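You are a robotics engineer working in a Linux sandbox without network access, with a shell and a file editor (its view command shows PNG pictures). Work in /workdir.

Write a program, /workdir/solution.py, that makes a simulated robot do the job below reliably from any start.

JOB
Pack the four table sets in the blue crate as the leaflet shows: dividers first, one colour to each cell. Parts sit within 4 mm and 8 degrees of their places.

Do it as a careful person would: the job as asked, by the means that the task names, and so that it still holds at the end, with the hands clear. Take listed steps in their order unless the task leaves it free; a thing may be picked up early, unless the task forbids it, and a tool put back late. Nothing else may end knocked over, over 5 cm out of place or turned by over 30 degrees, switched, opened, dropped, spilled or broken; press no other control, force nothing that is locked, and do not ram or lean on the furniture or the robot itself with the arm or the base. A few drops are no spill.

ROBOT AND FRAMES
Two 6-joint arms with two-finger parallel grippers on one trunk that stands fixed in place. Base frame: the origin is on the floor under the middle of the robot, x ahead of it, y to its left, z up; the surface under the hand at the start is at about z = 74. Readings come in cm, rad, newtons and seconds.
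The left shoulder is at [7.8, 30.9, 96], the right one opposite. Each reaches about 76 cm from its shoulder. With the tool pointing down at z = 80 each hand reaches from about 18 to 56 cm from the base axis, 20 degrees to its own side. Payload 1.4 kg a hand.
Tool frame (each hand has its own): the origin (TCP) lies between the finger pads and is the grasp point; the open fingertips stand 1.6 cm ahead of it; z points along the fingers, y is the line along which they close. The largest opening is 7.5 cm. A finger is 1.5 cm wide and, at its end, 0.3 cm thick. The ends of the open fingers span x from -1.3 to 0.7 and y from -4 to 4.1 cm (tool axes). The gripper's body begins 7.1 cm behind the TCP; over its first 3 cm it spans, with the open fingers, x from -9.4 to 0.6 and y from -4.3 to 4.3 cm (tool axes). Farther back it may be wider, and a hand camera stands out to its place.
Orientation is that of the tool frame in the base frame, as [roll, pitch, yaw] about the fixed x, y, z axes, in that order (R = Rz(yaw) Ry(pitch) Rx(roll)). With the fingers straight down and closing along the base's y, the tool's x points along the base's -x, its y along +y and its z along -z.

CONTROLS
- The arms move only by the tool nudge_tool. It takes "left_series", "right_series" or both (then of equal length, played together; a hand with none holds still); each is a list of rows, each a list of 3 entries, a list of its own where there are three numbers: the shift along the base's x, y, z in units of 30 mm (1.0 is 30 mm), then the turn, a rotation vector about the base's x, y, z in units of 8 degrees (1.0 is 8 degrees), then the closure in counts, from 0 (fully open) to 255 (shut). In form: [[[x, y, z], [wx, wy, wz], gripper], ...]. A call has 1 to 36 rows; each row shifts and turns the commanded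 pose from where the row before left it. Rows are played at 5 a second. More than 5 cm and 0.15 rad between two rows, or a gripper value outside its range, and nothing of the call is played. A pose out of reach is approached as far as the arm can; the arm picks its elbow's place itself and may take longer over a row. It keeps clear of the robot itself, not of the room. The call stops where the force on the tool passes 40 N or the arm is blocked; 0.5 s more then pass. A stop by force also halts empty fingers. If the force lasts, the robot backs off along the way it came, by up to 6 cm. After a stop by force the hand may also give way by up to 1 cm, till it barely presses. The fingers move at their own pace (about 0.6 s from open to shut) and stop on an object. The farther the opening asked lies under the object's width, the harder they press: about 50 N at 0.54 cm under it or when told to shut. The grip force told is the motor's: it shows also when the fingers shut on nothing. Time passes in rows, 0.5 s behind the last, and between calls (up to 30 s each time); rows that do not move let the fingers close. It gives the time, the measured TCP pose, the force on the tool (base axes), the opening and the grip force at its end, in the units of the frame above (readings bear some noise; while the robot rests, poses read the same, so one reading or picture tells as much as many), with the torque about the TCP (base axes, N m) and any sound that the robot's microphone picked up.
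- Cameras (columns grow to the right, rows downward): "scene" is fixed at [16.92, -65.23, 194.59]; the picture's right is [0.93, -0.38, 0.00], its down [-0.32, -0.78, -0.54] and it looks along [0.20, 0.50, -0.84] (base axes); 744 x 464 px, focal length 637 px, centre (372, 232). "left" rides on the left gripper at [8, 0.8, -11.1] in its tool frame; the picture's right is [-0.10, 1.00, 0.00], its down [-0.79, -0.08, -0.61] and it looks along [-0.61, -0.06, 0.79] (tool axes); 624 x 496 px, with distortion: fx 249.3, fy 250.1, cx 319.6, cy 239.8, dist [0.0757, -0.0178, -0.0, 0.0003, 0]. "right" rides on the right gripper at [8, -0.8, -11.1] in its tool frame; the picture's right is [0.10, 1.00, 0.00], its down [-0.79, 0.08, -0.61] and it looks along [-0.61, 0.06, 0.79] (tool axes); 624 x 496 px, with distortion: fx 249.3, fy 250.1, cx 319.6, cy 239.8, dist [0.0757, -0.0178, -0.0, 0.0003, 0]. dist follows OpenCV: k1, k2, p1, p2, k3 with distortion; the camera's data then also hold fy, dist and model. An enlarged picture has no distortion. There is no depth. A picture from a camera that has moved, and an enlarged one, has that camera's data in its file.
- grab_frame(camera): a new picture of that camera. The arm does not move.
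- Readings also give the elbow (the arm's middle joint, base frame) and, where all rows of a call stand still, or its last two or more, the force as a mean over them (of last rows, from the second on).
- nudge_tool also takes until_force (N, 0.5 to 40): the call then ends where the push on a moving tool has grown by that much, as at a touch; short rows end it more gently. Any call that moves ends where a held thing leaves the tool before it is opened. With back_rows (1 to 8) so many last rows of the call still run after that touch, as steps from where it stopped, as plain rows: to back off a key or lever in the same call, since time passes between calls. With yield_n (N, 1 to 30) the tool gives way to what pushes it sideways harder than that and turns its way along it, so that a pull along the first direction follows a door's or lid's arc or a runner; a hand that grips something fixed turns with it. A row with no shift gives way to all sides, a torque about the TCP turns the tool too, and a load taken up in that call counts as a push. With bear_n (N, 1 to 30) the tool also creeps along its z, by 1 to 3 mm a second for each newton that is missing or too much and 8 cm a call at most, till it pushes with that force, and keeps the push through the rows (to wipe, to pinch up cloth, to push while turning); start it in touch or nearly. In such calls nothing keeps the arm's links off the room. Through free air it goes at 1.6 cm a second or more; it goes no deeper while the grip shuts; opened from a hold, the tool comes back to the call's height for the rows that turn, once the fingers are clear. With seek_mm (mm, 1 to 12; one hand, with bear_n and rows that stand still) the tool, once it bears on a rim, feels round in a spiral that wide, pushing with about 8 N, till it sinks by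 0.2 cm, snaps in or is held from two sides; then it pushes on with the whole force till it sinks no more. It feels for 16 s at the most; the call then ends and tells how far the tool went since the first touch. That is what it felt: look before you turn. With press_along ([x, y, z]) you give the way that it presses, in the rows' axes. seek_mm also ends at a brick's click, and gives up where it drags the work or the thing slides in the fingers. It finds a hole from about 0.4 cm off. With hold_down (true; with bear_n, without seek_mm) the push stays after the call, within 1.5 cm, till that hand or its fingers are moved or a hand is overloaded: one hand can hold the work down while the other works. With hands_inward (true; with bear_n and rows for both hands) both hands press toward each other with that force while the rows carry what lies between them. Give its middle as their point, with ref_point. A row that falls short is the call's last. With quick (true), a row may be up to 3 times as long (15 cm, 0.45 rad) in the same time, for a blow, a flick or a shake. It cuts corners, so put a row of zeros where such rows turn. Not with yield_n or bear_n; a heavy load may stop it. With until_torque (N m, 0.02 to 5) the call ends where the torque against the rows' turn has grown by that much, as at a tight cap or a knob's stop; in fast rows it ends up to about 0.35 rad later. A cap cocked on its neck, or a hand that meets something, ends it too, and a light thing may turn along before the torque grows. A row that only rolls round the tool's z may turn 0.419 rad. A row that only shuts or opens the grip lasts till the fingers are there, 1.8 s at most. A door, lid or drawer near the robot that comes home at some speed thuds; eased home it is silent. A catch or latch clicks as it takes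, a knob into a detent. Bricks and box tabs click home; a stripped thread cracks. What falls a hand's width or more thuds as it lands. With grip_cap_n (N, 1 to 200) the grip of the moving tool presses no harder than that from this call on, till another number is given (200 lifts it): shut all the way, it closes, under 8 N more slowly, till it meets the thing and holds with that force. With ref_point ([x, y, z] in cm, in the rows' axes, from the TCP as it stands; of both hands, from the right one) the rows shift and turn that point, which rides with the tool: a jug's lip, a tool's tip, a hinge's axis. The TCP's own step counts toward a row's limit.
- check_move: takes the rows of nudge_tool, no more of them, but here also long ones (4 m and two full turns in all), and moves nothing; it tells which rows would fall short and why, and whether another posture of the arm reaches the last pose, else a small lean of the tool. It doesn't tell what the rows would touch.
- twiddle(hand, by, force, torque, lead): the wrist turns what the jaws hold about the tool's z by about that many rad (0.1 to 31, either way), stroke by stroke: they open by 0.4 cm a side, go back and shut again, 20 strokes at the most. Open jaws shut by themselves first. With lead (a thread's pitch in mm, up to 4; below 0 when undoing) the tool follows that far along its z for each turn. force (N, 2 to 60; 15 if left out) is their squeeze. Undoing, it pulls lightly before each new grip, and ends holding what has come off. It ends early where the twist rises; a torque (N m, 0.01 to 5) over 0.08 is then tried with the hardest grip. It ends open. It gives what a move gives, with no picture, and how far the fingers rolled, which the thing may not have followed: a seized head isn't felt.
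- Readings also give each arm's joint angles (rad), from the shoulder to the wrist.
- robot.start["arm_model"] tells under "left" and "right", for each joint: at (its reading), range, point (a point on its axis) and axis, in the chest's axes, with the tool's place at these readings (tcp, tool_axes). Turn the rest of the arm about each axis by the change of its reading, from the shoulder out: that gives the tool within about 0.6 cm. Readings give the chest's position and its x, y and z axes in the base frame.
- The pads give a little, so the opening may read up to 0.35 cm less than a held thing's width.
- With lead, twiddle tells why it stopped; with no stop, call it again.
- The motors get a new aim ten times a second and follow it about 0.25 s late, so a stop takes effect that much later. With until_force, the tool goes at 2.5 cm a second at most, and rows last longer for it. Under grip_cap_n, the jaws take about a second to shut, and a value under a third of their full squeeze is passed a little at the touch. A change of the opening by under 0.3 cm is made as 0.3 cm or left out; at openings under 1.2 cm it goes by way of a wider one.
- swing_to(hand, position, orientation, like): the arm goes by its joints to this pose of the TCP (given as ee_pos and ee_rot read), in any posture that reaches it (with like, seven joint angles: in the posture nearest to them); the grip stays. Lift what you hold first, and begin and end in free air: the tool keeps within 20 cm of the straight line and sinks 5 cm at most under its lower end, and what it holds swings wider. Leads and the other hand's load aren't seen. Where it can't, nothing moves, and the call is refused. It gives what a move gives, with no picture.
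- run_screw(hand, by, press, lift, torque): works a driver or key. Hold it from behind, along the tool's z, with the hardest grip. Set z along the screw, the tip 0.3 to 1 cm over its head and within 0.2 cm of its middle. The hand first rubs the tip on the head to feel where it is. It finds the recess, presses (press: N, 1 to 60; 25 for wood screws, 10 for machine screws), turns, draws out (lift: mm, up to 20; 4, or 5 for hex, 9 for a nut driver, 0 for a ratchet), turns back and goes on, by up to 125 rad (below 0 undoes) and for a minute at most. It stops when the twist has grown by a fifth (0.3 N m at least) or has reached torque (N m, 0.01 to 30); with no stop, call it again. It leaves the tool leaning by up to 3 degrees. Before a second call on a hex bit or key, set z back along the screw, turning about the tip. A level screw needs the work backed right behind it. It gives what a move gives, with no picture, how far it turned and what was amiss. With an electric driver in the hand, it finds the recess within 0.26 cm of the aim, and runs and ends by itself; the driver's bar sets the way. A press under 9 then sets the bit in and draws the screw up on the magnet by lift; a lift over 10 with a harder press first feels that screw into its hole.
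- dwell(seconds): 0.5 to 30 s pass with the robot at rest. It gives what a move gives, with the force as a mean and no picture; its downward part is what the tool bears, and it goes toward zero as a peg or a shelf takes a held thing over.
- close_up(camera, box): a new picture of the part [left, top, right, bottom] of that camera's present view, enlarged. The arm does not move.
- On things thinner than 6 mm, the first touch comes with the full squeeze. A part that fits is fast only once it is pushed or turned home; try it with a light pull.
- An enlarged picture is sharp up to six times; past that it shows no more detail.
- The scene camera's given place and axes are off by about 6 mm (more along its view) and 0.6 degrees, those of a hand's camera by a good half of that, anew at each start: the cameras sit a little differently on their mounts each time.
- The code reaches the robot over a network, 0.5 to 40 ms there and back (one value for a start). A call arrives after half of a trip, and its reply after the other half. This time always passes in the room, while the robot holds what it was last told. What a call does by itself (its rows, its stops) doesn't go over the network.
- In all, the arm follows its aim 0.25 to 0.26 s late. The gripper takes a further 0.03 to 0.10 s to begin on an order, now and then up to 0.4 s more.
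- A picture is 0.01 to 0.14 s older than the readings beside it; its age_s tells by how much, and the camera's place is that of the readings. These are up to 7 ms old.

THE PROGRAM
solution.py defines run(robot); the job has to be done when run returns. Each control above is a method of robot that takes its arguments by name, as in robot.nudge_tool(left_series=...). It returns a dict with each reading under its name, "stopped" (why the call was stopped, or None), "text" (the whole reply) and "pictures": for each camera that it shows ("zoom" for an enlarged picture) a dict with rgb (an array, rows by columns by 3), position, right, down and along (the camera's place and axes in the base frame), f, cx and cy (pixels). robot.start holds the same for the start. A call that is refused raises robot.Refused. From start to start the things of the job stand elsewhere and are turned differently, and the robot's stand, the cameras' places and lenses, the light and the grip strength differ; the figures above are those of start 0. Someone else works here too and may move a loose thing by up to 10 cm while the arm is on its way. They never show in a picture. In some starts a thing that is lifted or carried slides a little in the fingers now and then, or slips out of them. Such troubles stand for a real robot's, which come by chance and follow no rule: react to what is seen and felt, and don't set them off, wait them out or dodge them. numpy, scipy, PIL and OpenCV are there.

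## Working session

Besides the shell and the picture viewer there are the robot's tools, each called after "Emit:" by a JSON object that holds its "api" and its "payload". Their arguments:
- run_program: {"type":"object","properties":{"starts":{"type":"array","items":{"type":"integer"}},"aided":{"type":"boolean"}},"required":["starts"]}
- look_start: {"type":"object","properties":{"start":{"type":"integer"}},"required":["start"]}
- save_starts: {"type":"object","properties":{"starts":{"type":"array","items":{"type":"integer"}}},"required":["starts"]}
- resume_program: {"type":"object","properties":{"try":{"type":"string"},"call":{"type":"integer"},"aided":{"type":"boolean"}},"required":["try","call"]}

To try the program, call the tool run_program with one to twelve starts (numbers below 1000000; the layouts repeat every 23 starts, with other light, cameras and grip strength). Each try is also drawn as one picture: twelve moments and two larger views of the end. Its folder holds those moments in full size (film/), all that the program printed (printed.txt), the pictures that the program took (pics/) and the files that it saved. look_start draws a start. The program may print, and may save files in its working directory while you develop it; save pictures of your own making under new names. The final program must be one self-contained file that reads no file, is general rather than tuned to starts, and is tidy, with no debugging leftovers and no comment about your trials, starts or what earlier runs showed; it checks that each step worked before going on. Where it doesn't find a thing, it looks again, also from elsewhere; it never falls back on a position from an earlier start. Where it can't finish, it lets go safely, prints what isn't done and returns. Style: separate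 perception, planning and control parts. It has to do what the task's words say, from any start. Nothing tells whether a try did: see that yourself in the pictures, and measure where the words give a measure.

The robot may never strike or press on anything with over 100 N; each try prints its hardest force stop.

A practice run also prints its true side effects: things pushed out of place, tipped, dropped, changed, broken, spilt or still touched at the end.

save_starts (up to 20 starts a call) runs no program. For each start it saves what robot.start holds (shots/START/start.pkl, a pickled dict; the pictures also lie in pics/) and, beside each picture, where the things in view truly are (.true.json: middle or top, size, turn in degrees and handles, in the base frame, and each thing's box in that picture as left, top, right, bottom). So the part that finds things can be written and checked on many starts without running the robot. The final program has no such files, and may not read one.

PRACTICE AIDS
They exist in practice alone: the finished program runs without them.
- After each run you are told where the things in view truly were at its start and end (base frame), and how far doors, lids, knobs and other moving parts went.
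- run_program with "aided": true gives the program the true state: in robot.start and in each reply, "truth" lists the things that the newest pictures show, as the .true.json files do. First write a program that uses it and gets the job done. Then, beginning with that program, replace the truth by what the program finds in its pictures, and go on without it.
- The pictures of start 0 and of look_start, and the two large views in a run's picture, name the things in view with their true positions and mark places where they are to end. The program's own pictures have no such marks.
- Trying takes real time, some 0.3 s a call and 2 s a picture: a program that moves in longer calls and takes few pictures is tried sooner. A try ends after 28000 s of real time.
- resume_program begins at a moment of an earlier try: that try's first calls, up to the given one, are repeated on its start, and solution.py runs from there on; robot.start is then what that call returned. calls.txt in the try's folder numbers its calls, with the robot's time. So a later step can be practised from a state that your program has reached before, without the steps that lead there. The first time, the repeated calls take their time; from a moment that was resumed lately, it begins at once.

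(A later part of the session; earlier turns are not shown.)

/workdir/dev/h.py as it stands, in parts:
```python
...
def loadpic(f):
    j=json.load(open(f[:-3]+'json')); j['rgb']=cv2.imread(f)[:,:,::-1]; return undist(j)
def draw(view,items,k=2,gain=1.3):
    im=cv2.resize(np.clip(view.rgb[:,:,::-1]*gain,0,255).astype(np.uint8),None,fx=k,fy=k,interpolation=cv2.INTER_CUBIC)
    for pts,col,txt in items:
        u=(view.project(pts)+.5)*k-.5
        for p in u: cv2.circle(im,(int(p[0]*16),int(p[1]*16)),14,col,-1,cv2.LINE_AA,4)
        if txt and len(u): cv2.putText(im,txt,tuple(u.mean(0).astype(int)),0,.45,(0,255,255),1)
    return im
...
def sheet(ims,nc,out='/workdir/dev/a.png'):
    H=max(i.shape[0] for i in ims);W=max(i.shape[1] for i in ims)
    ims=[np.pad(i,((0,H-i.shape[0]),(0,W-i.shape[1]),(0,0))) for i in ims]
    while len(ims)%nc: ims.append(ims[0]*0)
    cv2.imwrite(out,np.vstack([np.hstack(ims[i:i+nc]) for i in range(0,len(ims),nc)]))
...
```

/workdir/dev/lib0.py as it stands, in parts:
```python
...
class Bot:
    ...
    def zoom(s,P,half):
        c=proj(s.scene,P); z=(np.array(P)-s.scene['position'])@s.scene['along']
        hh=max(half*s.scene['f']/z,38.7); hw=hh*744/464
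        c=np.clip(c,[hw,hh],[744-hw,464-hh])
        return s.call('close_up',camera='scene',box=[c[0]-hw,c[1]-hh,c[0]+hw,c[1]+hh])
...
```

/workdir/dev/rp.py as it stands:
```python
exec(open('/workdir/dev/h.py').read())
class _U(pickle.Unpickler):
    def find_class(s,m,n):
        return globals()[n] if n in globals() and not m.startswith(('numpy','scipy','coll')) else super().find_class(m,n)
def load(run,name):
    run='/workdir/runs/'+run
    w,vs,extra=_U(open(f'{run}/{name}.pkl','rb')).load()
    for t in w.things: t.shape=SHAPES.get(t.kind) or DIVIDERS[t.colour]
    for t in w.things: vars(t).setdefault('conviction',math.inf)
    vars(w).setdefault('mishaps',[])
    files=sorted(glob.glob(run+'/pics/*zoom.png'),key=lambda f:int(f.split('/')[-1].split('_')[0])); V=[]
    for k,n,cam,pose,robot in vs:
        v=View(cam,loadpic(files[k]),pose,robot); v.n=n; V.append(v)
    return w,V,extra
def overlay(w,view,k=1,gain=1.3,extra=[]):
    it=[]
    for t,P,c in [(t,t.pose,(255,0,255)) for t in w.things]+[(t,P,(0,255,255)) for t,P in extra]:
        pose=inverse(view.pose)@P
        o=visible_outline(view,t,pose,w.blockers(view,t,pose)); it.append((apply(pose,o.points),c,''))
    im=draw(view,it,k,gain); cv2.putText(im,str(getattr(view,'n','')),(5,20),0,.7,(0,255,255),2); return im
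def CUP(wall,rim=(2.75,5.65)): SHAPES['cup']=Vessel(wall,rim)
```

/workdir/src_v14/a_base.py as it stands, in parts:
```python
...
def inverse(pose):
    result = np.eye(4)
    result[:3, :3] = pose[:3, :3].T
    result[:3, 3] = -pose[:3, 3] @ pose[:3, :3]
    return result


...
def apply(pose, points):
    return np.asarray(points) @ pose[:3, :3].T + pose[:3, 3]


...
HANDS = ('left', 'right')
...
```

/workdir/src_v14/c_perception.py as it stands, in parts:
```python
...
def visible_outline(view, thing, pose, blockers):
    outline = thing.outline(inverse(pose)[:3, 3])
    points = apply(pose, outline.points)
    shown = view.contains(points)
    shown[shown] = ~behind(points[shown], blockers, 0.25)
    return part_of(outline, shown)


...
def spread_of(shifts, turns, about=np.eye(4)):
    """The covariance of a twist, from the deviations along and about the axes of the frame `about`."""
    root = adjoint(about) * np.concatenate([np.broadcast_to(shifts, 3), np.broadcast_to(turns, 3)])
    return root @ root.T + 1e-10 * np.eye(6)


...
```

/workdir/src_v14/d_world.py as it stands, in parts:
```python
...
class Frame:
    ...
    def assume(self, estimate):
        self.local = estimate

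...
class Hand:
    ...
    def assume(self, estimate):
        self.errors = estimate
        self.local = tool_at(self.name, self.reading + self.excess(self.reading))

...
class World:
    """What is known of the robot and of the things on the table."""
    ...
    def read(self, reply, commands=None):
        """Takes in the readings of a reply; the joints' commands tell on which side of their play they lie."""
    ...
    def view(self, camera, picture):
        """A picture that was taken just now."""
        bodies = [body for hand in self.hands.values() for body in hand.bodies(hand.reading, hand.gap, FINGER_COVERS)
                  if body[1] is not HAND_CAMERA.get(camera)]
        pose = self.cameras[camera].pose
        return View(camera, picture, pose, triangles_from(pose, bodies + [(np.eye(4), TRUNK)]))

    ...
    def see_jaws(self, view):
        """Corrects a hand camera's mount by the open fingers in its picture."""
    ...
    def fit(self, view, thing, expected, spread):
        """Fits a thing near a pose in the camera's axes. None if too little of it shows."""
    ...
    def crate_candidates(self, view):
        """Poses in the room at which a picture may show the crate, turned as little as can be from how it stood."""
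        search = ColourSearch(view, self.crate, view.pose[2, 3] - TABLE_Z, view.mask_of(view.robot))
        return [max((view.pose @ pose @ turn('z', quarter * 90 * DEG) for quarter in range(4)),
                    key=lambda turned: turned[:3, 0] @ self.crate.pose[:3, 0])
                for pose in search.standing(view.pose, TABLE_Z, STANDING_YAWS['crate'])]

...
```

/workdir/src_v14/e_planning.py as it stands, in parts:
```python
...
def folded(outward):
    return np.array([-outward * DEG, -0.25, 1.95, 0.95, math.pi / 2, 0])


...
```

```bash
cd /workdir; sed -n 175,400p src/d_world.py
```

```text
            self.blocks[frame] = slice(len(self.covariance), len(self.covariance) + len(spread))
            self.covariance = np.pad(self.covariance, (0, len(spread)))
        self.covariance[self.blocks[frame]] = self.covariance[:, self.blocks[frame]] = 0
        self.loosen(frame, spread)

    def loosen(self, frame, spread):
        self.covariance[self.blocks[frame], self.blocks[frame]] += spread

    def turn(self, frame, change):
        """Changes a frame's pose, and keeps what is known of its errors."""
        frame.local, block, matrix = frame.local @ change, self.blocks[frame], adjoint(inverse(change))
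        self.covariance[block] = matrix @ self.covariance[block]
        self.covariance[:, block] = self.covariance[:, block] @ matrix.T

    def leave_behind(self, frame):
        """A frame that stays where another one is now, and takes over all that is known of that place."""
        place = Frame(frame.local, frame.parent)
        self.blocks[place] = self.blocks.pop(frame)
        return place

    def save(self):
        return self.covariance.copy(), dict(self.blocks), [frame.estimate for frame in self.blocks]

    def restore(self, saved):
        self.covariance, self.blocks = saved[0].copy(), dict(saved[1])
        for frame, estimate in zip(self.blocks, saved[2]):
            frame.assume(estimate)

    def drift(self, hand, travel):
        """Lets a hand's drift wander as its joints travel."""
        kept = math.exp(-travel / 0.6)
        rows = np.arange(self.blocks[hand].stop - 6, self.blocks[hand].stop)
        self.covariance[rows] *= kept
        self.covariance[:, rows] *= kept
        self.covariance[rows, rows] += (1 - kept ** 2) * Hand.DEVIATIONS[-1] ** 2

    def sensitivity(self, frame):
        if frame.parent is None:
            matrix = np.zeros((6, len(self.covariance)))
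        else:
            matrix = adjoint(inverse(frame.local)) @ self.sensitivity(frame.parent)
        matrix[:, self.blocks[frame]] += frame.own_sensitivity()
        return matrix

    def pin(self, frame, doubt):
        """Takes in that a frame's origin is where it is believed to be, give or take some doubt."""
        matrix = self.sensitivity(frame)[:3]
        lever = self.covariance @ matrix.T
        self.covariance -= lever @ np.linalg.solve(matrix @ lever + doubt ** 2 * np.eye(3), lever.T)

    def relation(self, camera, thing):
        """A thing's pose in a camera's axes, its spread, and its sensitivity to the filter's state."""
        pose = inverse(camera.pose) @ thing.pose
        matrix = self.sensitivity(thing) - adjoint(inverse(pose)) @ self.sensitivity(camera)
        return pose, matrix @ self.covariance @ matrix.T + thing.model_error(inverse(pose)[:3, 3]), matrix

    def absorb(self, camera, thing, sighting):
        """Corrects all frames by a sighting; after a large correction, once more from there."""
        for _ in range(2):
            pose, spread, matrix = self.relation(camera, thing)
            damping = np.linalg.inv(np.eye(6) + sighting.information @ spread)
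            lever = self.covariance @ matrix.T
            change = lever @ damping @ (sighting.information @ twist_between(pose, sighting.pose) + sighting.pull)
            for frame, block in self.blocks.items():
                frame.correct(change[block])
            if np.linalg.norm(matrix[:3] @ change) < 1.0:
                break
        self.covariance -= lever @ damping @ sighting.information @ lever.T
        self.covariance = (self.covariance + self.covariance.T) / 2


Find = namedtuple('Find', 'support kind colour pose fallen')


class World:
    """What is known of the robot and of the things on the table."""
    GOOD, SURE, SURPRISE = 0.55, 0.82, 30

    def __init__(self, start):
        self.tracker, self.things, self.crate = Tracker(), [], Thing('crate', 'blue')
        self.mishaps = []
        self.hands = {name: Hand(name) for name in HANDS}
        for hand in self.hands.values():
            self.tracker.restart(hand.parent, spread_of(10.0, (0.005, 0.008, 0.001)))
            self.tracker.restart(hand, np.diag(Hand.DEVIATIONS.ravel() ** 2))
            self.tracker.pin(hand, 0.2)
        self.read(start)
        self.cameras = {}
        for name, picture in start['pictures'].items():
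            pose, hand = shift(*picture['position']), self.hands.get(name)
            axes = np.column_stack([picture[axis] for axis in ('right', 'down', 'along')])
            pose[:3, :3] = Rotation.from_matrix(axes).as_matrix()
            self.cameras[name] = Frame(inverse(tool_at(name, hand.reading)) @ pose if hand else pose, hand)
            self.tracker.restart(self.cameras[name], spread_of((0.35, 0.35, 0.6), 0.007) if hand
                                 else spread_of((0.7, 0.7, 1.3), 0.012))
        self.trays = Frame(), Frame()
        for carrier in (*self.trays, self.crate):
            self.tracker.restart(carrier, spread_of(0, 0))
        self.jaws = {name: Thing('jaws', 'dark', OpenJaws()) for name in HANDS}
        for name, jaws in self.jaws.items():
            jaws.parent = self.hands[name]
            self.tracker.restart(jaws, spread_of(0.04, 0.005))
        self.blank = self.tracker.save()

    def forget(self):
        """Forgets all that pictures have told."""
        self.things = []
        self.tracker.restore(self.blank)

    def read(self, reply, commands=None):
        """Takes in the readings of a reply; the joints' commands tell on which side of their play they lie."""
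        for name, hand in self.hands.items():
            pose = shift(*reply[f'{name}_ee_pos'])
            pose[:3, :3] = Rotation.from_euler('xyz', reply[f'{name}_ee_rot']).as_matrix()
            reading = np.delete(np.array(reply[f'{name}_joint angles'], float), 2)
            weights = np.repeat([1 / 0.01, 1 / 0.001], 3)
            rows = np.vstack([tool_jacobian(name, reading) * weights[:, None], np.eye(6) / 0.001])
            misfit = np.append(twist_between(tool_at(name, reading), pose) * weights, np.zeros(6))
            reading += np.linalg.lstsq(rows, misfit, rcond=None)[0]
            if commands:
                self.tracker.drift(hand, np.linalg.norm(reading - hand.reading))
                hand.play = np.clip((commands[hand] - reading) / (0.002, 0.01, 0.01, 0.008, 0.008, 0.008), -1, 1)
            hand.reading, hand.burden = reading, -reply[f'{name}_force'][2]
            hand.gap, hand.grip_force = reply[f'{name}_finger_gap'], reply[f'{name}_finger_force']
            hand.assume(hand.errors)

    def put(self, thing, pose, spread, parent=None):
        """Believes a thing to be at a pose in the room from now on, and to move with a parent."""
        thing.parent, thing.local = parent, pose if parent is None else inverse(parent.pose) @ pose
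        self.tracker.restart(thing, spread)
        if thing not in self.things:
            self.things.append(thing)

    def carrier_at(self, point):
        """What a thing that rests at a point moves with: the crate, or the tray on that side of it."""
        x, y, _ = apply(inverse(self.crate.pose), point)
        return self.crate if max(abs(x), abs(y)) < Crate.HALF else self.trays[int(y > 0)]

    def drag(self, carrier, point, vector, doubt):
        """Believes a tray or the crate to have been dragged at a point, by a vector give or take some doubt."""
        carrier.local = moved(carrier.local, vector)
        self.tracker.loosen(carrier, spread_of((doubt, doubt, 0), (0, 0, doubt / 20),
                                               inverse(carrier.local) @ shift(*point)))

    def unsettle(self):
        """Trusts what is known a little less, as is fitting after a surprise."""
        for hand in self.hands.values():
            self.tracker.loosen(hand, np.diag((Hand.DEVIATIONS.ravel() / 8) ** 2))
        for carrier, side in zip((*self.trays, self.crate), (-1, 1, 0)):
            self.drag(carrier, self.crate.middle + 32 * side * Y, 0 * Z, 0.3)

    def shake(self, point):
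        """Doubts where the uncovered vessels stand that are near a point at which something has fallen."""
        vessels = [thing for thing in self.things if thing.round and not thing.holder]
        for thing in vessels:
            covered = any(ground_distance(other, thing) < 3 and other.middle[2] > thing.middle[2] for other in vessels)
            if not covered and math.dist(thing.middle[:2], point[:2]) < 13:
                self.tracker.loosen(thing, resting_spread(thing.pose, 0.3, 0))

    def of_kind(self, kind, colour=None):
        return [thing for thing in self.things if thing.kind == kind and colour in (None, thing.colour)]

    def missing(self, wanted):
        """What is not known of the wanted numbers for each kind and colour."""
        return wanted - Counter((thing.kind, thing.colour) for thing in self.things)

    @property
    def loads(self):
        return [thing for thing in self.things if thing.holder]

    def load_of(self, hand):
        return next((thing for thing in self.loads if thing.holder is hand), None)

    def other(self, hand):
        return next(other for other in self.hands.values() if other is not hand)

    def view(self, camera, picture):
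        """A picture that was taken just now."""
        bodies = [body for hand in self.hands.values() for body in hand.bodies(hand.reading, hand.gap, FINGER_COVERS)
                  if body[1] is not HAND_CAMERA.get(camera)]
        pose = self.cameras[camera].pose
        return View(camera, picture, pose, triangles_from(pose, bodies + [(np.eye(4), TRUNK)]))

    def blockers(self, view, thing, pose):
        """The triangles that may hide a thing at a pose, both in a camera's axes."""
        middle, bodies = apply(pose, thing.shape.middle), []
        for other in self.things:
            centre = apply(inverse(view.pose) @ other.pose, other.shape.middle)
            nearest = middle * np.clip(centre @ middle / (middle @ middle), 0, 1)
            if other is not thing and np.linalg.norm(centre - nearest) < other.shape.radius + thing.shape.radius:
                bodies.append((other.pose, other.shape))
        return np.concatenate([view.robot, triangles_from(view.pose, bodies)])

    def see_jaws(self, view):
        """Corrects a hand camera's mount by the open fingers in its picture."""
        jaws = self.jaws[view.camera]
        expected, spread, _ = self.tracker.relation(self.cameras[view.camera], jaws)
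        sighting = fit_outline(view, jaws, expected, spread, np.zeros((0, 3, 3)))
        if sighting and sighting.quality > self.GOOD:
            self.tracker.absorb(self.cameras[view.camera], jaws, sighting)
            view.pose = self.cameras[view.camera].pose

    def fit(self, view, thing, expected, spread):
        """Fits a thing near a pose in the camera's axes. None if too little of it shows."""
        if not view.contains(apply(expected, thing.shape.cloud[::10])).any():
            return None
        blockers = self.blockers(view, thing, expected)
        sighting, starts = fit_outline(view, thing, expected, spread, blockers), []
        if sighting is None:
            return None
        if is_wide(spread) and (sighting.quality < self.SURE or thing is self.crate):
            search = ColourSearch(view, thing, expected[2, 3], view.mask_of(view.robot))
            starts += list(search.near(expected, spread)[:10 if thing is self.crate else 1])
        if thing.foreshortened and spread[2, 2] > 0.05:
            starts += [expected @ shift(z=-slide) for slide in (0.6, 1.2, 1.8)]
        others = [fit_outline(view, thing, expected, spread, blockers, start) for start in starts]
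        return max([sighting, *filter(None, others)],
                   key=lambda fit: (fit.quality - 0.4) * fit.count - 0.1 * fit.surprise)

    def take_in(self, view, thing):
        """Corrects all estimates by a thing in a picture, if it shows there about where it is expected."""
        view.pose = self.cameras[view.camera].pose
        expected, spread, _ = self.tracker.relation(self.cameras[view.camera], thing)
        sighting = self.fit(view, thing, expected, spread)
        needed = self.SURE if thing is self.crate and is_wide(spread / 3) else self.GOOD
        if sighting and sighting.quality > needed and sighting.surprise < self.SURPRISE:
```

```bash
cd /workdir; cat > dev/t76.py <<'E'
exec(open('/workdir/dev/rp.py').read())
run='038_start302'; st=302
files=sorted(glob.glob(f'/workdir/runs/{run}/pics/*zoom.png'),key=lambda f:int(f.split('/')[-1].split('_')[0]))
print(len(files), open(f'/workdir/runs/{run}/calls.txt').read()[:2500])
for f in files[:16]:
    j=json.load(open(f[:-3]+'json')); print(f[-12:], np.array(j['position']), j['f'], cv2.imread(f).shape)
E
python3 dev/t76.py; sed -n 400,440p src/d_world.py; grep -n "def picture" -A22 src/f_control.py
```

```text
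59 1 0.1 s close_up
2 0.8 s swing_to
3 0.8 s close_up
4 1.6 s swing_to
5 5.6 s nudge_tool
6 9.5 s nudge_tool
7 9.5 s close_up
8 12.3 s nudge_tool
9 15.8 s nudge_tool
10 15.9 s close_up
11 20.1 s nudge_tool
12 24.2 s nudge_tool
13 24.2 s close_up
14 26.2 s nudge_tool
15 31.4 s nudge_tool
16 31.4 s close_up
17 31.5 s close_up
18 33.7 s close_up
19 37.9 s nudge_tool
20 37.9 s close_up
21 38.0 s close_up
22 43.2 s nudge_tool
23 43.2 s close_up
24 43.4 s close_up
25 44.5 s close_up
26 49.3 s nudge_tool
27 53.0 s nudge_tool
28 53.0 s close_up
29 53.1 s close_up
30 54.3 s close_up
31 60.1 s nudge_tool
32 60.1 s close_up
33 63.0 s nudge_tool
34 63.0 s close_up
35 63.0 s close_up
36 65.7 s close_up
37 68.8 s dwell
38 69.5 s swing_to
39 70.2 s swing_to
40 70.3 s close_up
41 71.0 s swing_to
42 71.0 s close_up
43 71.8 s swing_to
44 75.7 s nudge_tool
45 78.7 s nudge_tool
46 78.7 s close_up
47 81.3 s nudge_tool
48 84.6 s nudge_tool
49 84.6 s close_up
50 88.8 s nudge_tool
51 93.0 s nudge_tool
52 93.0 s close_up
53 95.0 s nudge_tool
54 100.2 s nudge_tool
55 100.2 s close_up
56 100.3 s close_up
57 104.5 s nudge_tool
58 104.5 s close_up
59 104.5 s close_up
60 105.7 s close_up
61 110.8 s nudge_tool
62 110.8 s close_up
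63 110.9 s close_up
64 116.3 s nudge_tool
65 120.1 s nudge_tool
66 120.1 s close_up
67 120.2 s close_up
68 121.3 s close_up
69 127.2 s nudge_tool
70 127.2 s close_up
71 130.3 s nudge_tool
72 130.3 s close_up
73 130.4 s close_up
74 132.1 s close_up
75 135.4 s dwell
76 136.2 s swing_to
77 136.9 s swing_to
78 136.9 s close_up
79 137.7 s swing_to
80 137.7 s close_up
81 138.4 s swing_to
82 142.4 s nudge_tool
83 145.3 s nudge_tool
84 145.3 s close_up
85 147.9 s nudge_tool
86 151.3 s nudge_tool
87 151.3 s close_up
88 155.5 s nudge_tool
89 159.6 s nudge_tool
90 159.6 s close_up
91 161.6 s nudge_tool
92 166.8 s nudge_tool
93 166.8 s close_up
94 166.9 s close_up
95 171.1 s nudge_tool
96 171.1 s close_up
97 171.2 s close_up
98 172.3 s close_up
99 176.8 s nudge_tool
100 176.8 s close_up
101 176.9 s close_up
102 177.4 s close_up
103 182.5 s nudge_tool
104 186.2 s nudge_tool
105 186.3 s close_up
106 186.3 s close_up
107 187.5 s close_up
108 193.4 s nudge_tool
109 193.4 s close_up
110 196.4 s nudge_tool
111 196.4 s close_up
112 196.5 s close_up
113 199.0 s close_up
114 203.0 s dwell
115 203.7 s swing_to
116 204.4 s swing_to

001_zoom.png [ 22.19  40.29 106.85] 263.7 (497, 624, 3)
003_zoom.png [ 19.98 -28.77 107.05] 263.7 (497, 624, 3)
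008_zoom.png [-55.32 -82.73 206.5 ] 637.4 (464, 744, 3)
012_zoom.png [-55.32 -82.73 206.5 ] 637.4 (464, 744, 3)
016_zoom.png [-55.32 -82.73 206.5 ] 637.4 (464, 744, 3)
021_zoom.png [ 20.91  25.12 107.03] 263.7 (497, 624, 3)
022_zoom.png [ 20.91  25.12 107.03] 477.4 (497, 624, 3)
023_zoom.png [ 20.92  25.11 107.04] 513.2 (497, 624, 3)
026_zoom.png [ 21.71  30.6  107.02] 263.7 (497, 624, 3)
027_zoom.png [ 21.71  30.6  107.02] 451.0 (497, 624, 3)
030_zoom.png [ 17.89  19.23 107.18] 263.7 (497, 624, 3)
031_zoom.png [ 17.89  19.23 107.18] 502.2 (497, 624, 3)
032_zoom.png [ 17.9   19.23 107.19] 471.4 (497, 624, 3)
036_zoom.png [ 18.39 -20.71 107.17] 263.7 (497, 624, 3)
037_zoom.png [ 18.39 -20.71 107.17] 529.4 (497, 624, 3)
038_zoom.png [ 18.38 -20.71 107.16] 552.4 (497, 624, 3)
        if sighting and sighting.quality > needed and sighting.surprise < self.SURPRISE:
            self.tracker.absorb(self.cameras[view.camera], thing, sighting)
            view.pose = self.cameras[view.camera].pose

    def agreement(self, views, thing):
        """How many points of a thing's outline lie on edges, and how many should show, as it is now believed to be."""
        matched = shown = 0
        for view in views:
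            view.pose = self.cameras[view.camera].pose
            sighting = self.fit(view, thing, inverse(view.pose) @ thing.pose, 3 * Tracker.MODEL_ERROR)
            if sighting:
                matched += sighting.count * sighting.quality * ramp(sighting.surprise, 40, 10)
                shown += sighting.count
        return matched, shown

    def observe(self, views, thing):
        """Updates by a thing in pictures of one moment. It may have moved a little, if that fits better.

        True if it was found, False if not, None if no picture shows its place."""
        if thing.holder:
            slack = held_spread(thing, thing.local)
            creep = slack / 100
        elif not thing.upright:
            slack, creep = loose_spread(thing.shape, 0.4), loose_spread(thing.shape, 0.04)
        else:
            spin, wobble = SPIN_DOUBT[thing.kind], np.array(TIP_DOUBT[thing.kind])
            rise, tip = (0.4, 0.08) if thing.in_crate else (0.05, wobble)
            slack = resting_spread(thing.pose, 0.5, spin, rise, tip)
            creep = resting_spread(thing.pose, 0.05, spin / 10, 0, wobble / 3)
        before, best = self.tracker.save(), (-math.inf,)
        needed = 0.64 if thing.kind == 'spoon' and thing.in_crate else self.GOOD
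        for share, first in itertools.product((0, 1), range(len(views))):
            self.tracker.restore(before)
            self.tracker.loosen(thing, slack if share else creep)
            for view in views[first:] + views[:first]:
                self.take_in(view, thing)
            matched, shown = self.agreement(views, thing)
            score = matched - 0.4 * shown - share * (0.05 * shown + 5)
            if score > best[0]:
                best = score, self.tracker.save(), matched > needed * shown if shown else None
            if matched >= (0.96 if thing.foreshortened else 0.85) * shown:
83:    def picture(self, camera, target=None, radius=0.0):
84-        """A new view without distortion: the whole field, or enlarged round a target."""
85-        size, focal, centre = self.lenses[camera]
86-        middle, half = size / 2, size / 2
87-        if target is not None:
88-            point = apply(inverse(self.world.cameras[camera].pose), target)
89-            half = half * np.clip(radius * focal / point[2] / half[1], 1 / 6, 1)
90-            middle = np.clip(point[:2] / point[2] * focal + centre, half, size - half)
91-        reply = self.robot.close_up(camera=camera, box=np.concatenate([middle - half, middle + half]).round(2).tolist())
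92-        return self.world.view(camera, reply['pictures']['zoom'])
93-
94-    def get_in_step(self, hand):
95-        """Makes the arm's command known anew, by sending the arm to where it is. Rows only add to that command."""
96-        command = within_limits(hand.reading)
97-        pose = tool_at(hand.name, command)
98-        with contextlib.suppress(Setback):
99-            self.call('swing_to', hand=hand.name, position=pose[:3, 3].tolist(),
100-                      orientation=Rotation.from_matrix(pose[:3, :3]).as_euler('xyz').tolist())
101-            self.drives[hand].command = command
102-
103-    def play(self, hand, rows):
104-        for first in range(0, len(rows), 36):
105-            reply = self.call('nudge_tool', **{f'{hand.name}_series': rows[first:first + 36]})
```

```bash
cd /workdir; cat > dev/t76.py <<'E'
exec(open('/workdir/dev/rp.py').read())
run='038_start302'; st=302
files=sorted(glob.glob(f'/workdir/runs/{run}/pics/*zoom.png'),key=lambda f:int(f.split('/')[-1].split('_')[0]))
w=World(pickle.load(open(f'/workdir/shots/{st}/start.pkl','rb')))
for k,f in zip(HANDS,files): w.see_jaws(w.view(k,loadpic(f)))
ims=[]
for i,cam,l,r in ((6,'left',-20,20),(7,'left',-20,20),(9,'left',0,20),(11,'left',-45,20),(12,'left',-45,20),(14,'right',25,-40),(15,'right',25,-40)):
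    for h,o in zip(w.hands.values(),(l,r)): h.reading=folded(o); h.assume(h.errors)
    v=w.view(cam,loadpic(files[i])); it=[]
    for pose,col in zip(w.crate_candidates(v),((255,0,255),(0,255,0),(0,255,255),(255,255,255))*3):
        s=w.fit(v,w.crate,inverse(v.pose)@pose,spread_of(2.5,(.1,.1,.07)))
        print(i,cam,v.pose[:3,3],pose[:3,3],s and ((v.pose@s.pose)[:3,3],round(s.quality,2),s.count))
        if s: it.append((apply(s.pose,visible_outline(v,w.crate,s.pose,v.robot).points),col,''))
    ims.append(draw(v,it[:1],1,1.8))
sheet(ims[:6],3)
E
python3 dev/t76.py
```

```text
6 left [ 20.65  25.82 107.33] [46.27  3.   73.96] (array([51.15,  3.54, 70.44]), np.float32(0.53), 176)
6 left [ 20.65  25.82 107.33] [51.18  3.18 74.  ] (array([44.45,  5.16, 74.18]), np.float32(0.23), 162)
6 left [ 20.65  25.82 107.33] [55.67  2.03 73.99] (array([51.37,  2.96, 71.24]), np.float32(0.14), 176)
6 left [ 20.65  25.82 107.33] [44.6  6.  74. ] (array([41.02,  7.26, 74.49]), np.float32(1.0), 147)
7 left [ 20.65  25.82 107.33] [48.35  7.02 74.05] (array([43.08,  5.81, 74.62]), np.float32(0.29), 168)
7 left [ 20.65  25.82 107.33] [48.66  3.6  73.99] (array([43.74,  5.88, 76.44]), np.float32(0.32), 176)
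7 left [ 20.65  25.82 107.33] [51.8   3.19 73.96] (array([41.2 ,  6.51, 76.57]), np.float32(0.29), 173)
9 left [ 21.18  31.17 107.34] [48.13  6.18 73.99] (array([40.49,  8.15, 74.25]), np.float32(0.96), 104)
11 left [ 17.49  19.91 107.27] [43.19  4.32 73.97] (array([41.26,  4.98, 74.24]), np.float32(0.32), 146)
11 left [ 17.49  19.91 107.27] [46.43  3.25 74.  ] (array([43.61,  6.37, 72.19]), np.float32(0.34), 137)
11 left [ 17.49  19.91 107.27] [44.    0.91 73.97] (array([44.03, -0.98, 72.69]), np.float32(0.34), 176)
12 left [ 17.49  19.91 107.27] [43.95  3.77 73.96] (array([41.97,  5.69, 73.95]), np.float32(0.57), 153)
12 left [ 17.49  19.91 107.27] [41.15  5.27 74.02] (array([45.77,  4.48, 72.71]), np.float32(0.54), 169)
12 left [ 17.49  19.91 107.27] [52.35  2.93 74.  ] (array([53.04,  5.31, 69.52]), np.float32(0.36), 176)
14 right [ 18.04 -20.55 107.42] [43.63  9.51 74.01] (array([41.31, 12.74, 69.88]), np.float32(0.52), 176)
14 right [ 18.04 -20.55 107.42] [47.67 11.2  74.01] (array([39.79,  8.04, 72.1 ]), np.float32(0.62), 176)
14 right [ 18.04 -20.55 107.42] [43.81  4.61 74.  ] (array([39.3 ,  1.92, 77.22]), np.float32(0.17), 176)
15 right [ 18.04 -20.55 107.42] [43.05  7.91 73.95] (array([40.57,  7.16, 73.3 ]), np.float32(0.27), 175)
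15 right [ 18.04 -20.55 107.42] [43.88 11.5  74.02] (array([41.05, 12.53, 70.11]), np.float32(0.54), 176)
15 right [ 18.04 -20.55 107.42] [43.41  4.13 73.98] (array([43.01,  5.2 , 75.66]), np.float32(0.14), 172)
15 right [ 18.04 -20.55 107.42] [52.73 16.61 73.99] (array([51.55, 10.15, 69.33]), np.float32(0.38), 176)
```

View /workdir/dev/a.png

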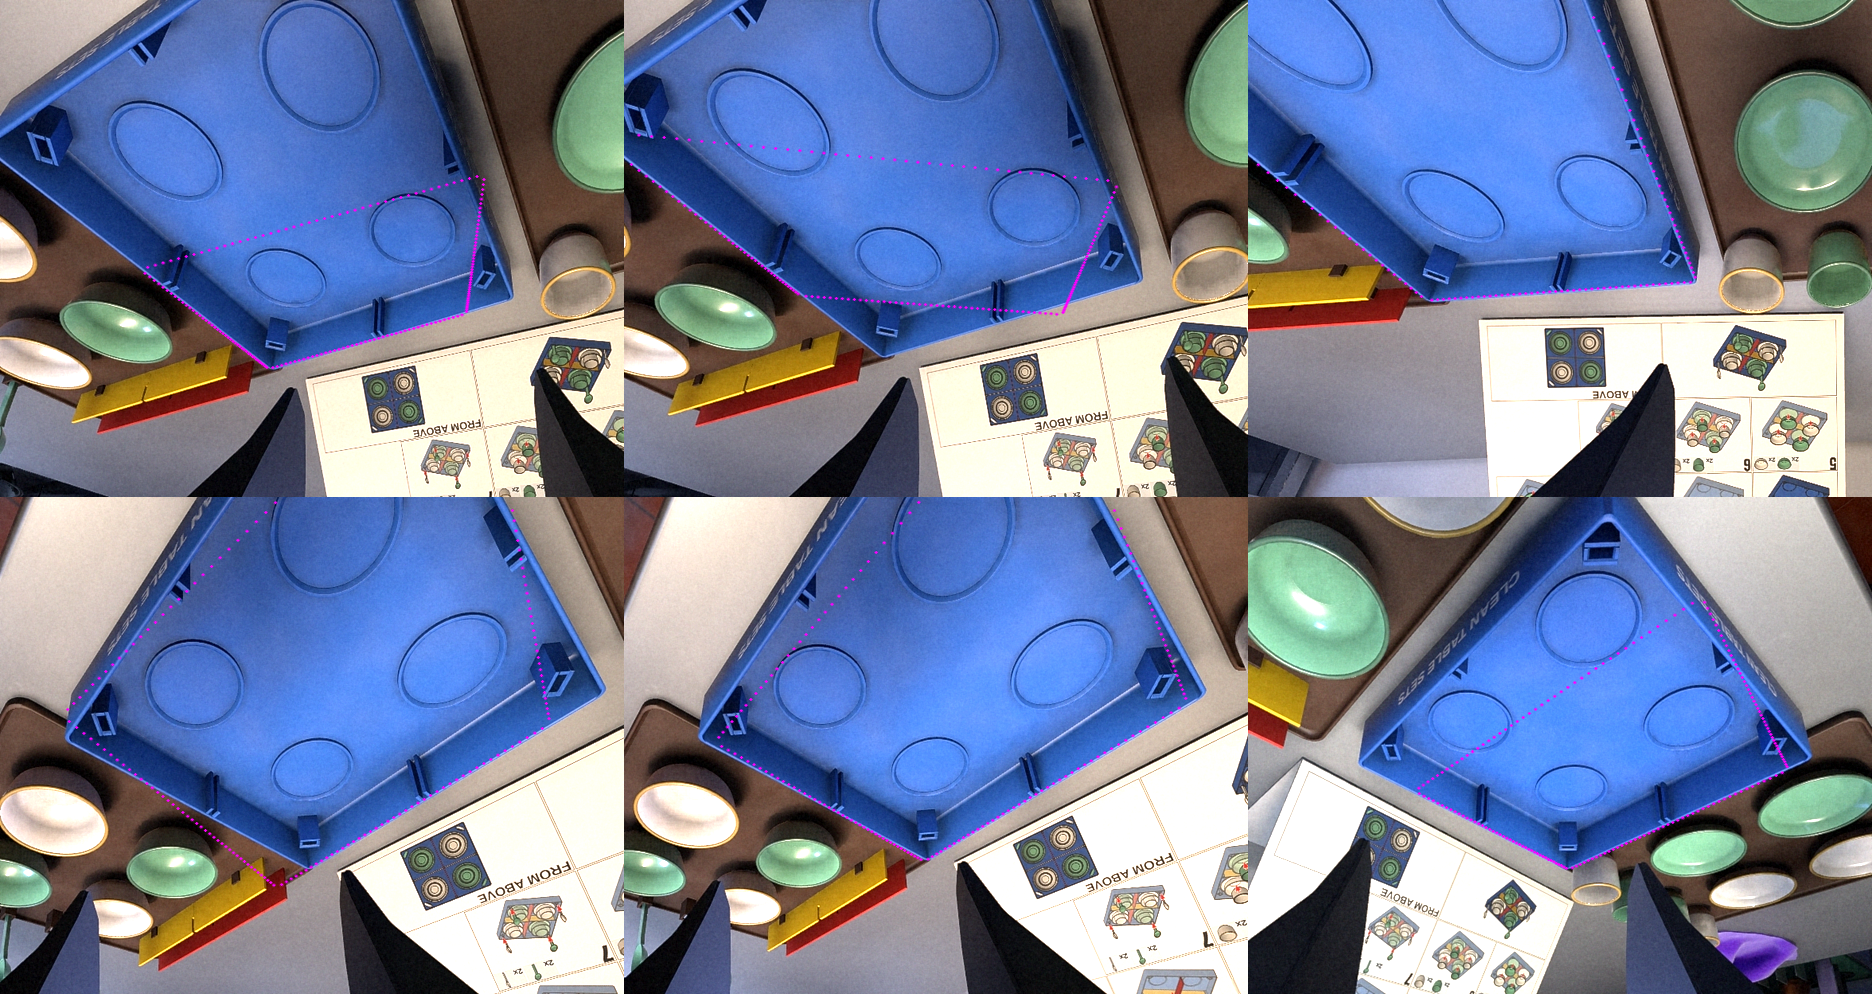

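```bash
cd /workdir; grep -n "class ColourSearch" -A110 src/c_perception.py; grep -n "class View" -A62 src/c_perception.py
```

```text
267:class ColourSearch:
268-    """Rates poses in the camera's axes: the thing's colour should fill its outline and end there."""
269-
270-    def __init__(self, view, thing, distance, hidden):
271-        self.view, self.shape = view, thing.shape
272-        self.probes = self.shape.rim_points(28) if thing.painted else self.shape.surface_points(48)
273-        self.corners = self.shape.corners[ConvexHull(self.shape.corners).vertices]
274-        likeness = view.likeness(thing, distance)
275-        self.pixels = np.argwhere((likeness > 0.6) & ~hidden)[:, ::-1]
276-        self.map = blurred(np.where(hidden, 0.4, likeness).astype(np.float32), 1.0)
277-        self.map[[0, -1]] = self.map[:, [0, -1]] = 0.4
278-
279-    def scores(self, poses):
280-        axes, origins = poses[:, :3, :3], poses[:, None, :3, 3]
281-        rays = unit(axes @ self.shape.middle + origins[:, 0])
282-        sideways = unit(np.cross(rays[:, None], circle(14)))
283-        extremes = self.corners[(sideways @ axes @ self.corners.T).argmax(axis=2)]
284-        outside = extremes @ axes.transpose(0, 2, 1) + origins + 0.7 * sideways
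285-        inside = self.probes @ axes.transpose(0, 2, 1) + origins
286-        filled, spilt = (self.view.sample(self.map, self.view.project(points)).mean(axis=1)
287-                         for points in (inside, outside))
288-        return filled - 0.6 * spilt
289-
290-    def near(self, expected, spread):
291-        """Likely poses within the spread about an expected one, the best first."""
292-        poses = expected @ poses_from_twists(RANDOM.multivariate_normal(np.zeros(6), spread, 1000))
293-        return climb(self.scores, poses[np.argsort(-self.scores(poses))[:10]], spread / 4)[0]
294-
295-    def standing(self, camera, height, yaws):
296-        """Likely poses of the thing, standing at a height and turned within a range of yaws."""
297-        if len(self.pixels) < 20:
298-            return []
299-        count = 4000
300-        rays = self.view.rays(RANDOM.choice(self.pixels, count)) @ camera[:3, :3].T
301-        poses = spun(RANDOM.uniform(*yaws, count)) @ shift(z=height)
302-        probes = np.einsum('nij,nj->ni', poses[:, :3, :3], RANDOM.choice(self.probes, count)) + poses[:, :3, 3]
303-        depths = (probes[:, 2] - camera[2, 3]) / np.minimum(rays[:, 2], -0.05)
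304-        poses[:, :2, 3] += (camera[:3, 3] + depths[:, None] * rays - probes)[:, :2]
305-        poses = inverse(camera) @ poses[on_table(poses[:, :3, 3]) & (unit(rays)[:, 2] < -0.4)]
306-        if not len(poses):
307-            return []
308-        poses = apart(poses[np.argsort(-self.scores(poses))], 1.5, 12)
309-        spread = resting_spread(np.eye(4), 0.15 * self.shape.radius, min(0.12, (yaws[1] - yaws[0]) / 8))
310-        poses, scores = climb(self.scores, poses, spread, 8)
311-        return apart(poses[scores > 0.5], 3.0, 5)
312-
313-
314-class Traces:
315-    """The colour and the edges in a picture that could be a thing's, and that no known thing accounts for."""
316-
317-    def __init__(self, view, thing, known, centre):
318-        self.view, self.from_room = view, inverse(view.pose).astype(np.float32)
319-        distance = np.linalg.norm(view.pose[:3, 3] - centre)
320-        scale = view.focal / distance
321-        brush = np.ones((int(0.4 * scale) + 1 | 1,) * 2, np.uint8)
322-        bodies = {other: apply(self.from_room @ other.pose, other.shape.triangles) for other in known}
323-        nearness = view.nearness_of(np.concatenate([view.robot, *bodies.values()])).astype(np.float32)
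324-
325-        share, likeness = colour_share(blurred(view.rgb, 0.7), thing.colour), view.likeness(thing, distance)
326-        alike = [bodies[other] for other in known if other.colour == thing.colour]
327-        unclaimed = ~view.mask_of(np.concatenate([view.robot] + alike))
328-        colour = blurred(0.6 * (share - 1) + unclaimed * (0.2 * share if thing.painted else likeness), 0.1 * scale)
329-
330-        fresh = (~view.mask_of(view.robot)).astype(np.uint8)
331-        for other in known:
332-            pose = self.from_room @ other.pose
333-            points = apply(pose, other.shape.outline(inverse(pose)[:3, 3]).points)
334-            shown = points[:, 2] * view.sample(nearness, view.project(points)[None])[0] < 1 + 2 / distance
335-            for pixel in view.project(points[shown]).round().astype(int).tolist():
336-                cv2.circle(fresh, pixel, round(0.25 * scale), 0, -1)
337-        light = blurred(np.log(view.rgb + 25), max(0.8, 0.06 * scale))
338-        # Squared as a complex number, a gradient tells an edge's direction whichever side is the brighter.
339-        edges = ((np.gradient(light, axis=1) + 1j * np.gradient(light, axis=0)) ** 2).mean(axis=2)
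340-        edges *= cv2.erode(fresh, brush) * cv2.dilate(likeness, brush) / (abs(edges) + 0.04 ** 2)
341-        edges = blurred(np.dstack([edges.real, edges.imag]), 0.2 * scale)
342-        self.maps = np.dstack([nearness, colour, edges]).astype(np.float32)
343-        self.maps[[0, -1]] = self.maps[:, [0, -1]] = 0
344-
345-    def at(self, points):
346-        """For rows of points in the room: their pixels, and the colour and edges there unless they are hidden."""
347-        seen = points @ self.from_room[:3, :3].T + self.from_room[:3, 3]
348-        pixels = self.view.project(seen)
349-        maps = self.view.sample(self.maps, pixels)
350-        return pixels, maps[..., 1:] * ((seen[..., 2:] - 0.7) * maps[..., :1] < 1)
351-
352-
353-class LooseSearch:
354-    """Rates poses in the room of a thing that may lie anyhow, by its traces in several pictures."""
355-
356-    def __init__(self, views, thing, known, centre):
357-        self.traces = [Traces(view, thing, known, centre) for view in views]
358-        self.shape, self.centre, self.brim = thing.shape, centre, len(BRIMS[thing.kind])
359-        self.points = np.vstack([BRIMS[thing.kind], thing.shape.surface_points(24)])
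360-        self.steady = thing.kind in ('dish', 'bowl')
361-
362-    def scores(self, poses):
363-        points = (self.points @ poses[:, :3, :3].transpose(0, 2, 1) + poses[:, None, :3, 3]).astype(np.float32)
364-        overturned = self.steady & (poses[:, 2, 2] < -0.3)
365-        total = np.minimum(points[..., 2].min(axis=1) - TABLE_Z, 0) - overturned
366-        for traces in self.traces:
367-            pixels, signs = traces.at(points)
368-            brim, (_, real, imaginary) = pixels[:, :self.brim], np.moveaxis(signs[:, :self.brim], 2, 0)
369-            x, y = np.moveaxis(np.roll(brim, 1, axis=1) - np.roll(brim, -1, axis=1), 2, 0)
370-            along = ((y * y - x * x) * real - 2 * x * y * imaginary) / (x * x + y * y + 1)
371-            total += 2 * np.maximum(along, 0).mean(axis=1) + signs[:, self.brim:, 0].mean(axis=1)
372-        return total / len(self.traces)
373-
374-    def seeds(self):
375-        """Points in the room at which the most pictures show edges."""
376-        points = RANDOM.uniform((-22, -22, 0), (22, 22, 9), (800, 500, 3)) + (*self.centre[:2], TABLE_Z)
377-        strength = sum(np.log(np.linalg.norm(traces.at(points)[1][..., 1:], axis=2) + 0.1) for traces in self.traces)
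43:class View:
44-    """A picture without distortion, with its camera's name and pose, and the arms' triangles in its axes."""
45-
46-    def __init__(self, camera, picture, pose, robot):
47-        self.camera, self.pose, self.robot = camera, pose, robot
48-        self.rgb = np.asarray(picture['rgb'], np.float32)
49-        self.focal = picture['f']
50-        self.centre = np.array([picture['cx'], picture['cy']], float)
51-        self.size = np.array(self.rgb.shape[1::-1])
52-
53-    def project(self, points):
54-        return points[..., :2] / np.maximum(points[..., 2:], 0.5) * self.focal + self.centre
55-
56-    def rays(self, pixels):
57-        return np.column_stack([(pixels - self.centre) / self.focal, np.ones(len(pixels))])
58-
59-    def contains(self, points, margin=4):
60-        pixels = self.project(points)
61-        return (points[..., 2] > 2) & ((pixels > margin) & (pixels < self.size - 1 - margin)).all(axis=-1)
62-
63-    @staticmethod
64-    def sample(image, pixels):
65-        pixels = np.clip(pixels, -1e4, 1e4).astype(np.float32)
66-        return cv2.remap(image, pixels, None, cv2.INTER_LINEAR, borderMode=cv2.BORDER_REPLICATE)
67-
68-    def mask_of(self, triangles):
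69-        """The pixels that triangles cover."""
70-        mask = np.zeros(self.rgb.shape[:2], np.uint8)
71-        for triangle in self.project(triangles[(triangles[..., 2] > 0.5).all(axis=1)]):
72-            cv2.fillConvexPoly(mask, triangle.round().astype(np.int32), 1)
73-        return cv2.dilate(mask, np.ones((3, 3), np.uint8)) > 0
74-
75-    def nearness_of(self, triangles):
76-        """For each pixel, one over the depth of the highest triangle there."""
77-        triangles = triangles[(triangles[..., 2] > 0.5).all(axis=1)]
78-        triangles = triangles[np.argsort(triangles.mean(axis=1) @ self.pose[2, :3])]
79-        numbers = np.zeros(self.rgb.shape[:2], np.int32)
80-        for number, triangle in enumerate(self.project(triangles), 1):
81-            cv2.fillConvexPoly(numbers, triangle.round().astype(np.int32), number)
82-        planes = np.vstack([0 * Z, np.linalg.pinv(triangles).sum(axis=2)])[numbers.ravel()]
83-        return (planes * self.rays(np.argwhere(numbers >= 0)[:, ::-1])).sum(axis=1).reshape(numbers.shape)
84-
85-    def likeness(self, thing, distance):
86-        """For each pixel, how well it could show the thing's telling colour. The crate's covers what is in it."""
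87-        smooth = blurred(self.rgb, 0.7)
88-
89-        def disc(width):
90-            return cv2.getStructuringElement(cv2.MORPH_ELLIPSE, (int(width * self.focal / distance) + 2 | 1,) * 2)
91-
92-        if thing.kind == 'crate':
93-            return cv2.morphologyEx(colour_share(smooth, thing.colour), cv2.MORPH_CLOSE, np.ones_like(disc(9)))
94-        if thing.colour != 'white':
95-            return colour_share(smooth, thing.colour)
96-        if thing.painted:
97-            ridges = ramp(cv2.morphologyEx(ochre(smooth), cv2.MORPH_TOPHAT, disc(0.9)), 0.04, 0.1)
98-            return cv2.dilate(ridges * ramp(smooth[..., 0] - smooth[..., 1], 0, 8), disc(0.3))
99-        light = np.log(brightness(smooth))
100-        return colour_share(smooth, 'white') * ramp(cv2.morphologyEx(light, cv2.MORPH_TOPHAT, disc(6)), 0.05, 0.25)
101-
102-
103-# ------------------------------------------------------------------------------------------------------
104-# Fitting an outline to the edges in a picture
105-# ------------------------------------------------------------------------------------------------------
```

```bash
cd /workdir; grep -n "class Crate" -A50 src/b_shapes.py; grep -n "def surroundings_of" -A22 src/e_planning.py; cat dev/t24.py
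```

```text
141:class Crate(Walls):
142-    """The crate, with a slot in the middle of each wall and a pocket in each corner."""
143-    HALF, HEIGHT, FLOOR, CELL, POCKET, POCKET_TOP = 13.1, 4.6, 0.4, 6.475, 11.05, 3.4
144-
145-    def __init__(self):
146-        wall = box((self.HALF - 0.3, self.HALF), (-self.HALF, self.HALF), (0, self.HEIGHT))
147-        slot = box((12.0, 12.8), (-0.5, 0.5), (0, self.HEIGHT))
148-        pocket = apply(shift(self.POCKET, self.POCKET) @ turn('z', 45 * DEG),
149-                       box((-0.6, 0.6), (-0.95, 0.95), (0, self.POCKET_TOP)))
150-        floor = box((-self.HALF, self.HALF), (-self.HALF, self.HALF), (0, self.FLOOR))
151-        super().__init__([floor] + [apply(turn('z', quarter * 90 * DEG), piece)
152-                                    for quarter in range(4) for piece in (wall, slot, pocket)])
153-
154-    def outline(self, eye):
155-        """The outer side of the walls' rounded tops."""
156-        rounding, sides = 0.12, []
157-        for outward in circle(4):
158-            along = np.cross(Z, outward)
159-            points = ((self.HALF - rounding) * outward + (self.HEIGHT - rounding) * Z
160-                      + np.linspace(-12.5, 12.5, 44)[:, None] * along)
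161-            normals = unit(np.cross(points - eye, along))
162-            if eye @ outward > self.HALF + 0.06 * eye[2]:
163-                sides.append(Outline(points + rounding * (0.87 * outward + 0.5 * Z), normals, np.full(44, SHADE)))
164-            else:
165-                sides.append(Outline(points + rounding * normals, normals, np.full(44, BORDER)))
166-        return joined(sides)
167-
168-
169-def divider_shape(bridge):
170-    """A strip along x; bridge is the range of heights that its notch leaves standing."""
171-    sides = (-0.15, 0.15)
172-    return Walls([box((-12.7, -0.21), sides, (0, 4.2)), box((0.21, 12.7), sides, (0, 4.2)),
173-                  box((-0.21, 0.21), sides, bridge)], gloss=0.12)
174-
175-
176-def spoon_shape():
177-    """A spoon that stands on its handle, with its hollow toward -x."""
178-    ring = np.roll(circle(20), 1, axis=1)
179-    head = np.concatenate([ring * (0, width, length) + (depth, 0, 10.2)
180-                           for depth, width, length in ((-0.2, 1.9, 2.4), (0.0, 1.9, 2.4), (0.9, 1.1, 1.3))])
181-    neck = np.concatenate([box((-0.2, 0.2), (-0.55, 0.55), (7.0,)), box((-0.2, 0.2), (-0.78, 0.78), (8.0,))])
182-    return Shape([box((-0.2, 0.2), (-0.55, 0.55), (0, 7.0)), neck, head], GLAZE, ridged=True)
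183-
184-
185-CRATE = Crate()
186-DIVIDERS = {'yellow': divider_shape((0, 2.1)), 'red': divider_shape((2.1, 4.2))}
187-SHAPES = {'crate': CRATE, 'spoon': spoon_shape(),
188-          'dish': Vessel([(3.0, 0), (4.47, 1.2), (5.12, 2.2)], (5.05, 2.25)),
189-          'bowl': Vessel([(2.1, 0), (3.4, 1.2), (4.05, 2.4), (4.42, 4.5)], (4.365, 4.65)),
190-          'cup': Vessel([(1.54, 0), (2.58, 1.8), (2.78, 5.5)], (2.75, 5.65))}
191-
197:def surroundings_of(world, ignored=(), arms=()):
198-    """The things, the robot's shelf, the leaflet that leans back behind the crate, and some arms as they stand."""
199-    clouds = [box(np.arange(SHELF[0][1], 12, -1), np.arange(*SHELF[1]), np.linspace(*SHELF[2], 5))]
200-    if world.crate in world.things:
201-        y, z = np.meshgrid(np.arange(-24, 24.1), np.arange(36.0))
202-        foot = world.crate.pose[0, 3] + Crate.HALF + 1
203-        foot = min(foot + 4, max([foot] + [apply(thing.pose, thing.shape.corners)[:, 0].max()
204-                                           for thing in world.things if not thing.holder]))
205-        clouds.append(np.stack([foot + 0.3 * z, world.crate.pose[1, 3] + y, TABLE_Z + z], axis=2).reshape(-1, 3))
206-    return Obstacles([(thing.pose, thing.shape) for thing in world.things if thing not in ignored]
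207-                     + [body for hand in arms for body in hand.bodies(hand.reading, hand.gap)], clouds)
208-
209-
210-def plan_path(hand, surroundings, goal, gap, load=None):
211-    """Joint readings that lead to a goal, arching up and drawing in no more than it takes to keep clear."""
212-    start = hand.reading
213-    shares = np.linspace(0, 1, 3 + int(max(abs(goal - start) * (50, 45, 35, 25, 18, 16)) / 1.5))
214-    wanted = 0.9 * min(surroundings.arm_clearance(hand, q, gap, load) for q in (start, goal))
215-    wanted = wanted + (1.8 - wanted) * ramp(np.minimum(shares, 1 - shares) * len(shares), 1, 5)
216-    arch = np.sin(ramp(np.minimum(shares, 1 - shares), 0, 0.25) * math.pi / 2)
217-    best = -math.inf, None
218-    for rise, fold in ((0, 0), (0.06, 0), (0.12, 0), (0.2, 0), (0.08, 0.3), (0.12, -0.3), (0.2, 0.3), (0.35, 0),
219-                       (0.35, -0.3), (0.35, 0.4), (0.2, 0.7), (0.5, 0.7)):
# crate acquisition test with perturbed arm errors
exec(open('/workdir/dev/rp.py').read())
import copy
rng=np.random.default_rng(0)
cases=[]
cache='/workdir/dev/t24.pkl'
if not os.path.exists(cache):
    for run in sorted(glob.glob('/workdir/runs/02[0-3]*')):
        run=run.split('/')[-1]
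        ws=sorted(glob.glob(f'/workdir/runs/{run}/w*.pkl')); 
        W,_,_=load(run,ws[min(len(ws)-1,150)][-8:-4]); seen=Counter()
        for f in ws[:30]:
            w,V,_=load(run,f[-8:-4]); v=V[0]; c=v.camera
            if seen[c]>=2 or c=='scene': continue
            h=w.hands[c]; h.errors=W.hands[c].errors; h.parent.local=W.hands[c].parent.local; h.assume(h.errors); w.cameras[c].local=W.cameras[c].local
            w.crate.local=W.crate.local; v.pose=w.cameras[c].pose; w.things=[w.crate]
            s=w.fit(v,w.crate,inverse(v.pose)@w.crate.pose,spread_of(0.4,0.02))
            if s and s.quality>.85 and s.count>100: seen[c]+=1; cases.append((run,f[-8:-4],h.errors,w.cameras[c].local,w.crate.local,s.pose))
    pickle.dump(cases,open(cache,'wb'))
cases=pickle.load(open(cache,'rb'))
res=Counter(); t0=time.time()
for run,n,err,mount,cl,true in cases:
    w,V,_=load(run,n); v=V[0]; c=v.camera; h=w.hands[c]; line=''
    for mode in 'dddttt':
        w.things=[w.crate]
        w.tracker.restart(h,np.diag(Hand.DEVIATIONS.ravel()**2)); h.errors=err.copy(); h.errors[0]+=rng.normal(0,1,6)*(0.03,0.02,0.03,0.05,0.04,0.04); h.assume(h.errors); w.cameras[c].local=mount; v.pose=w.cameras[c].pose
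        w.put(w.crate,cl,resting_spread(cl,0.7,0.02))
        ok=w.discover_crate(v) if mode=='d' else w.observe([v],w.crate)
        got=inverse(w.cameras[c].pose)@w.crate.pose
        good=np.linalg.norm(twist_between(true,got)*[1,1,1,13,13,13])<0.8
        r='+' if ok and good else 'X' if ok else '-'; res[mode+r]+=1; line+=r
        if r=='X' and len(sys.argv)>1: print(run,n,mode,(twist_between(true,got)*[1,1,1,57,57,57]).round(1),'%d/%d'%w.agreement([v],w.crate))
    if line!='++++++' and len(sys.argv)==1: print(run,n,c,line,end=' | ')
print(); print(sorted(res.items()),time.time()-t0)
```

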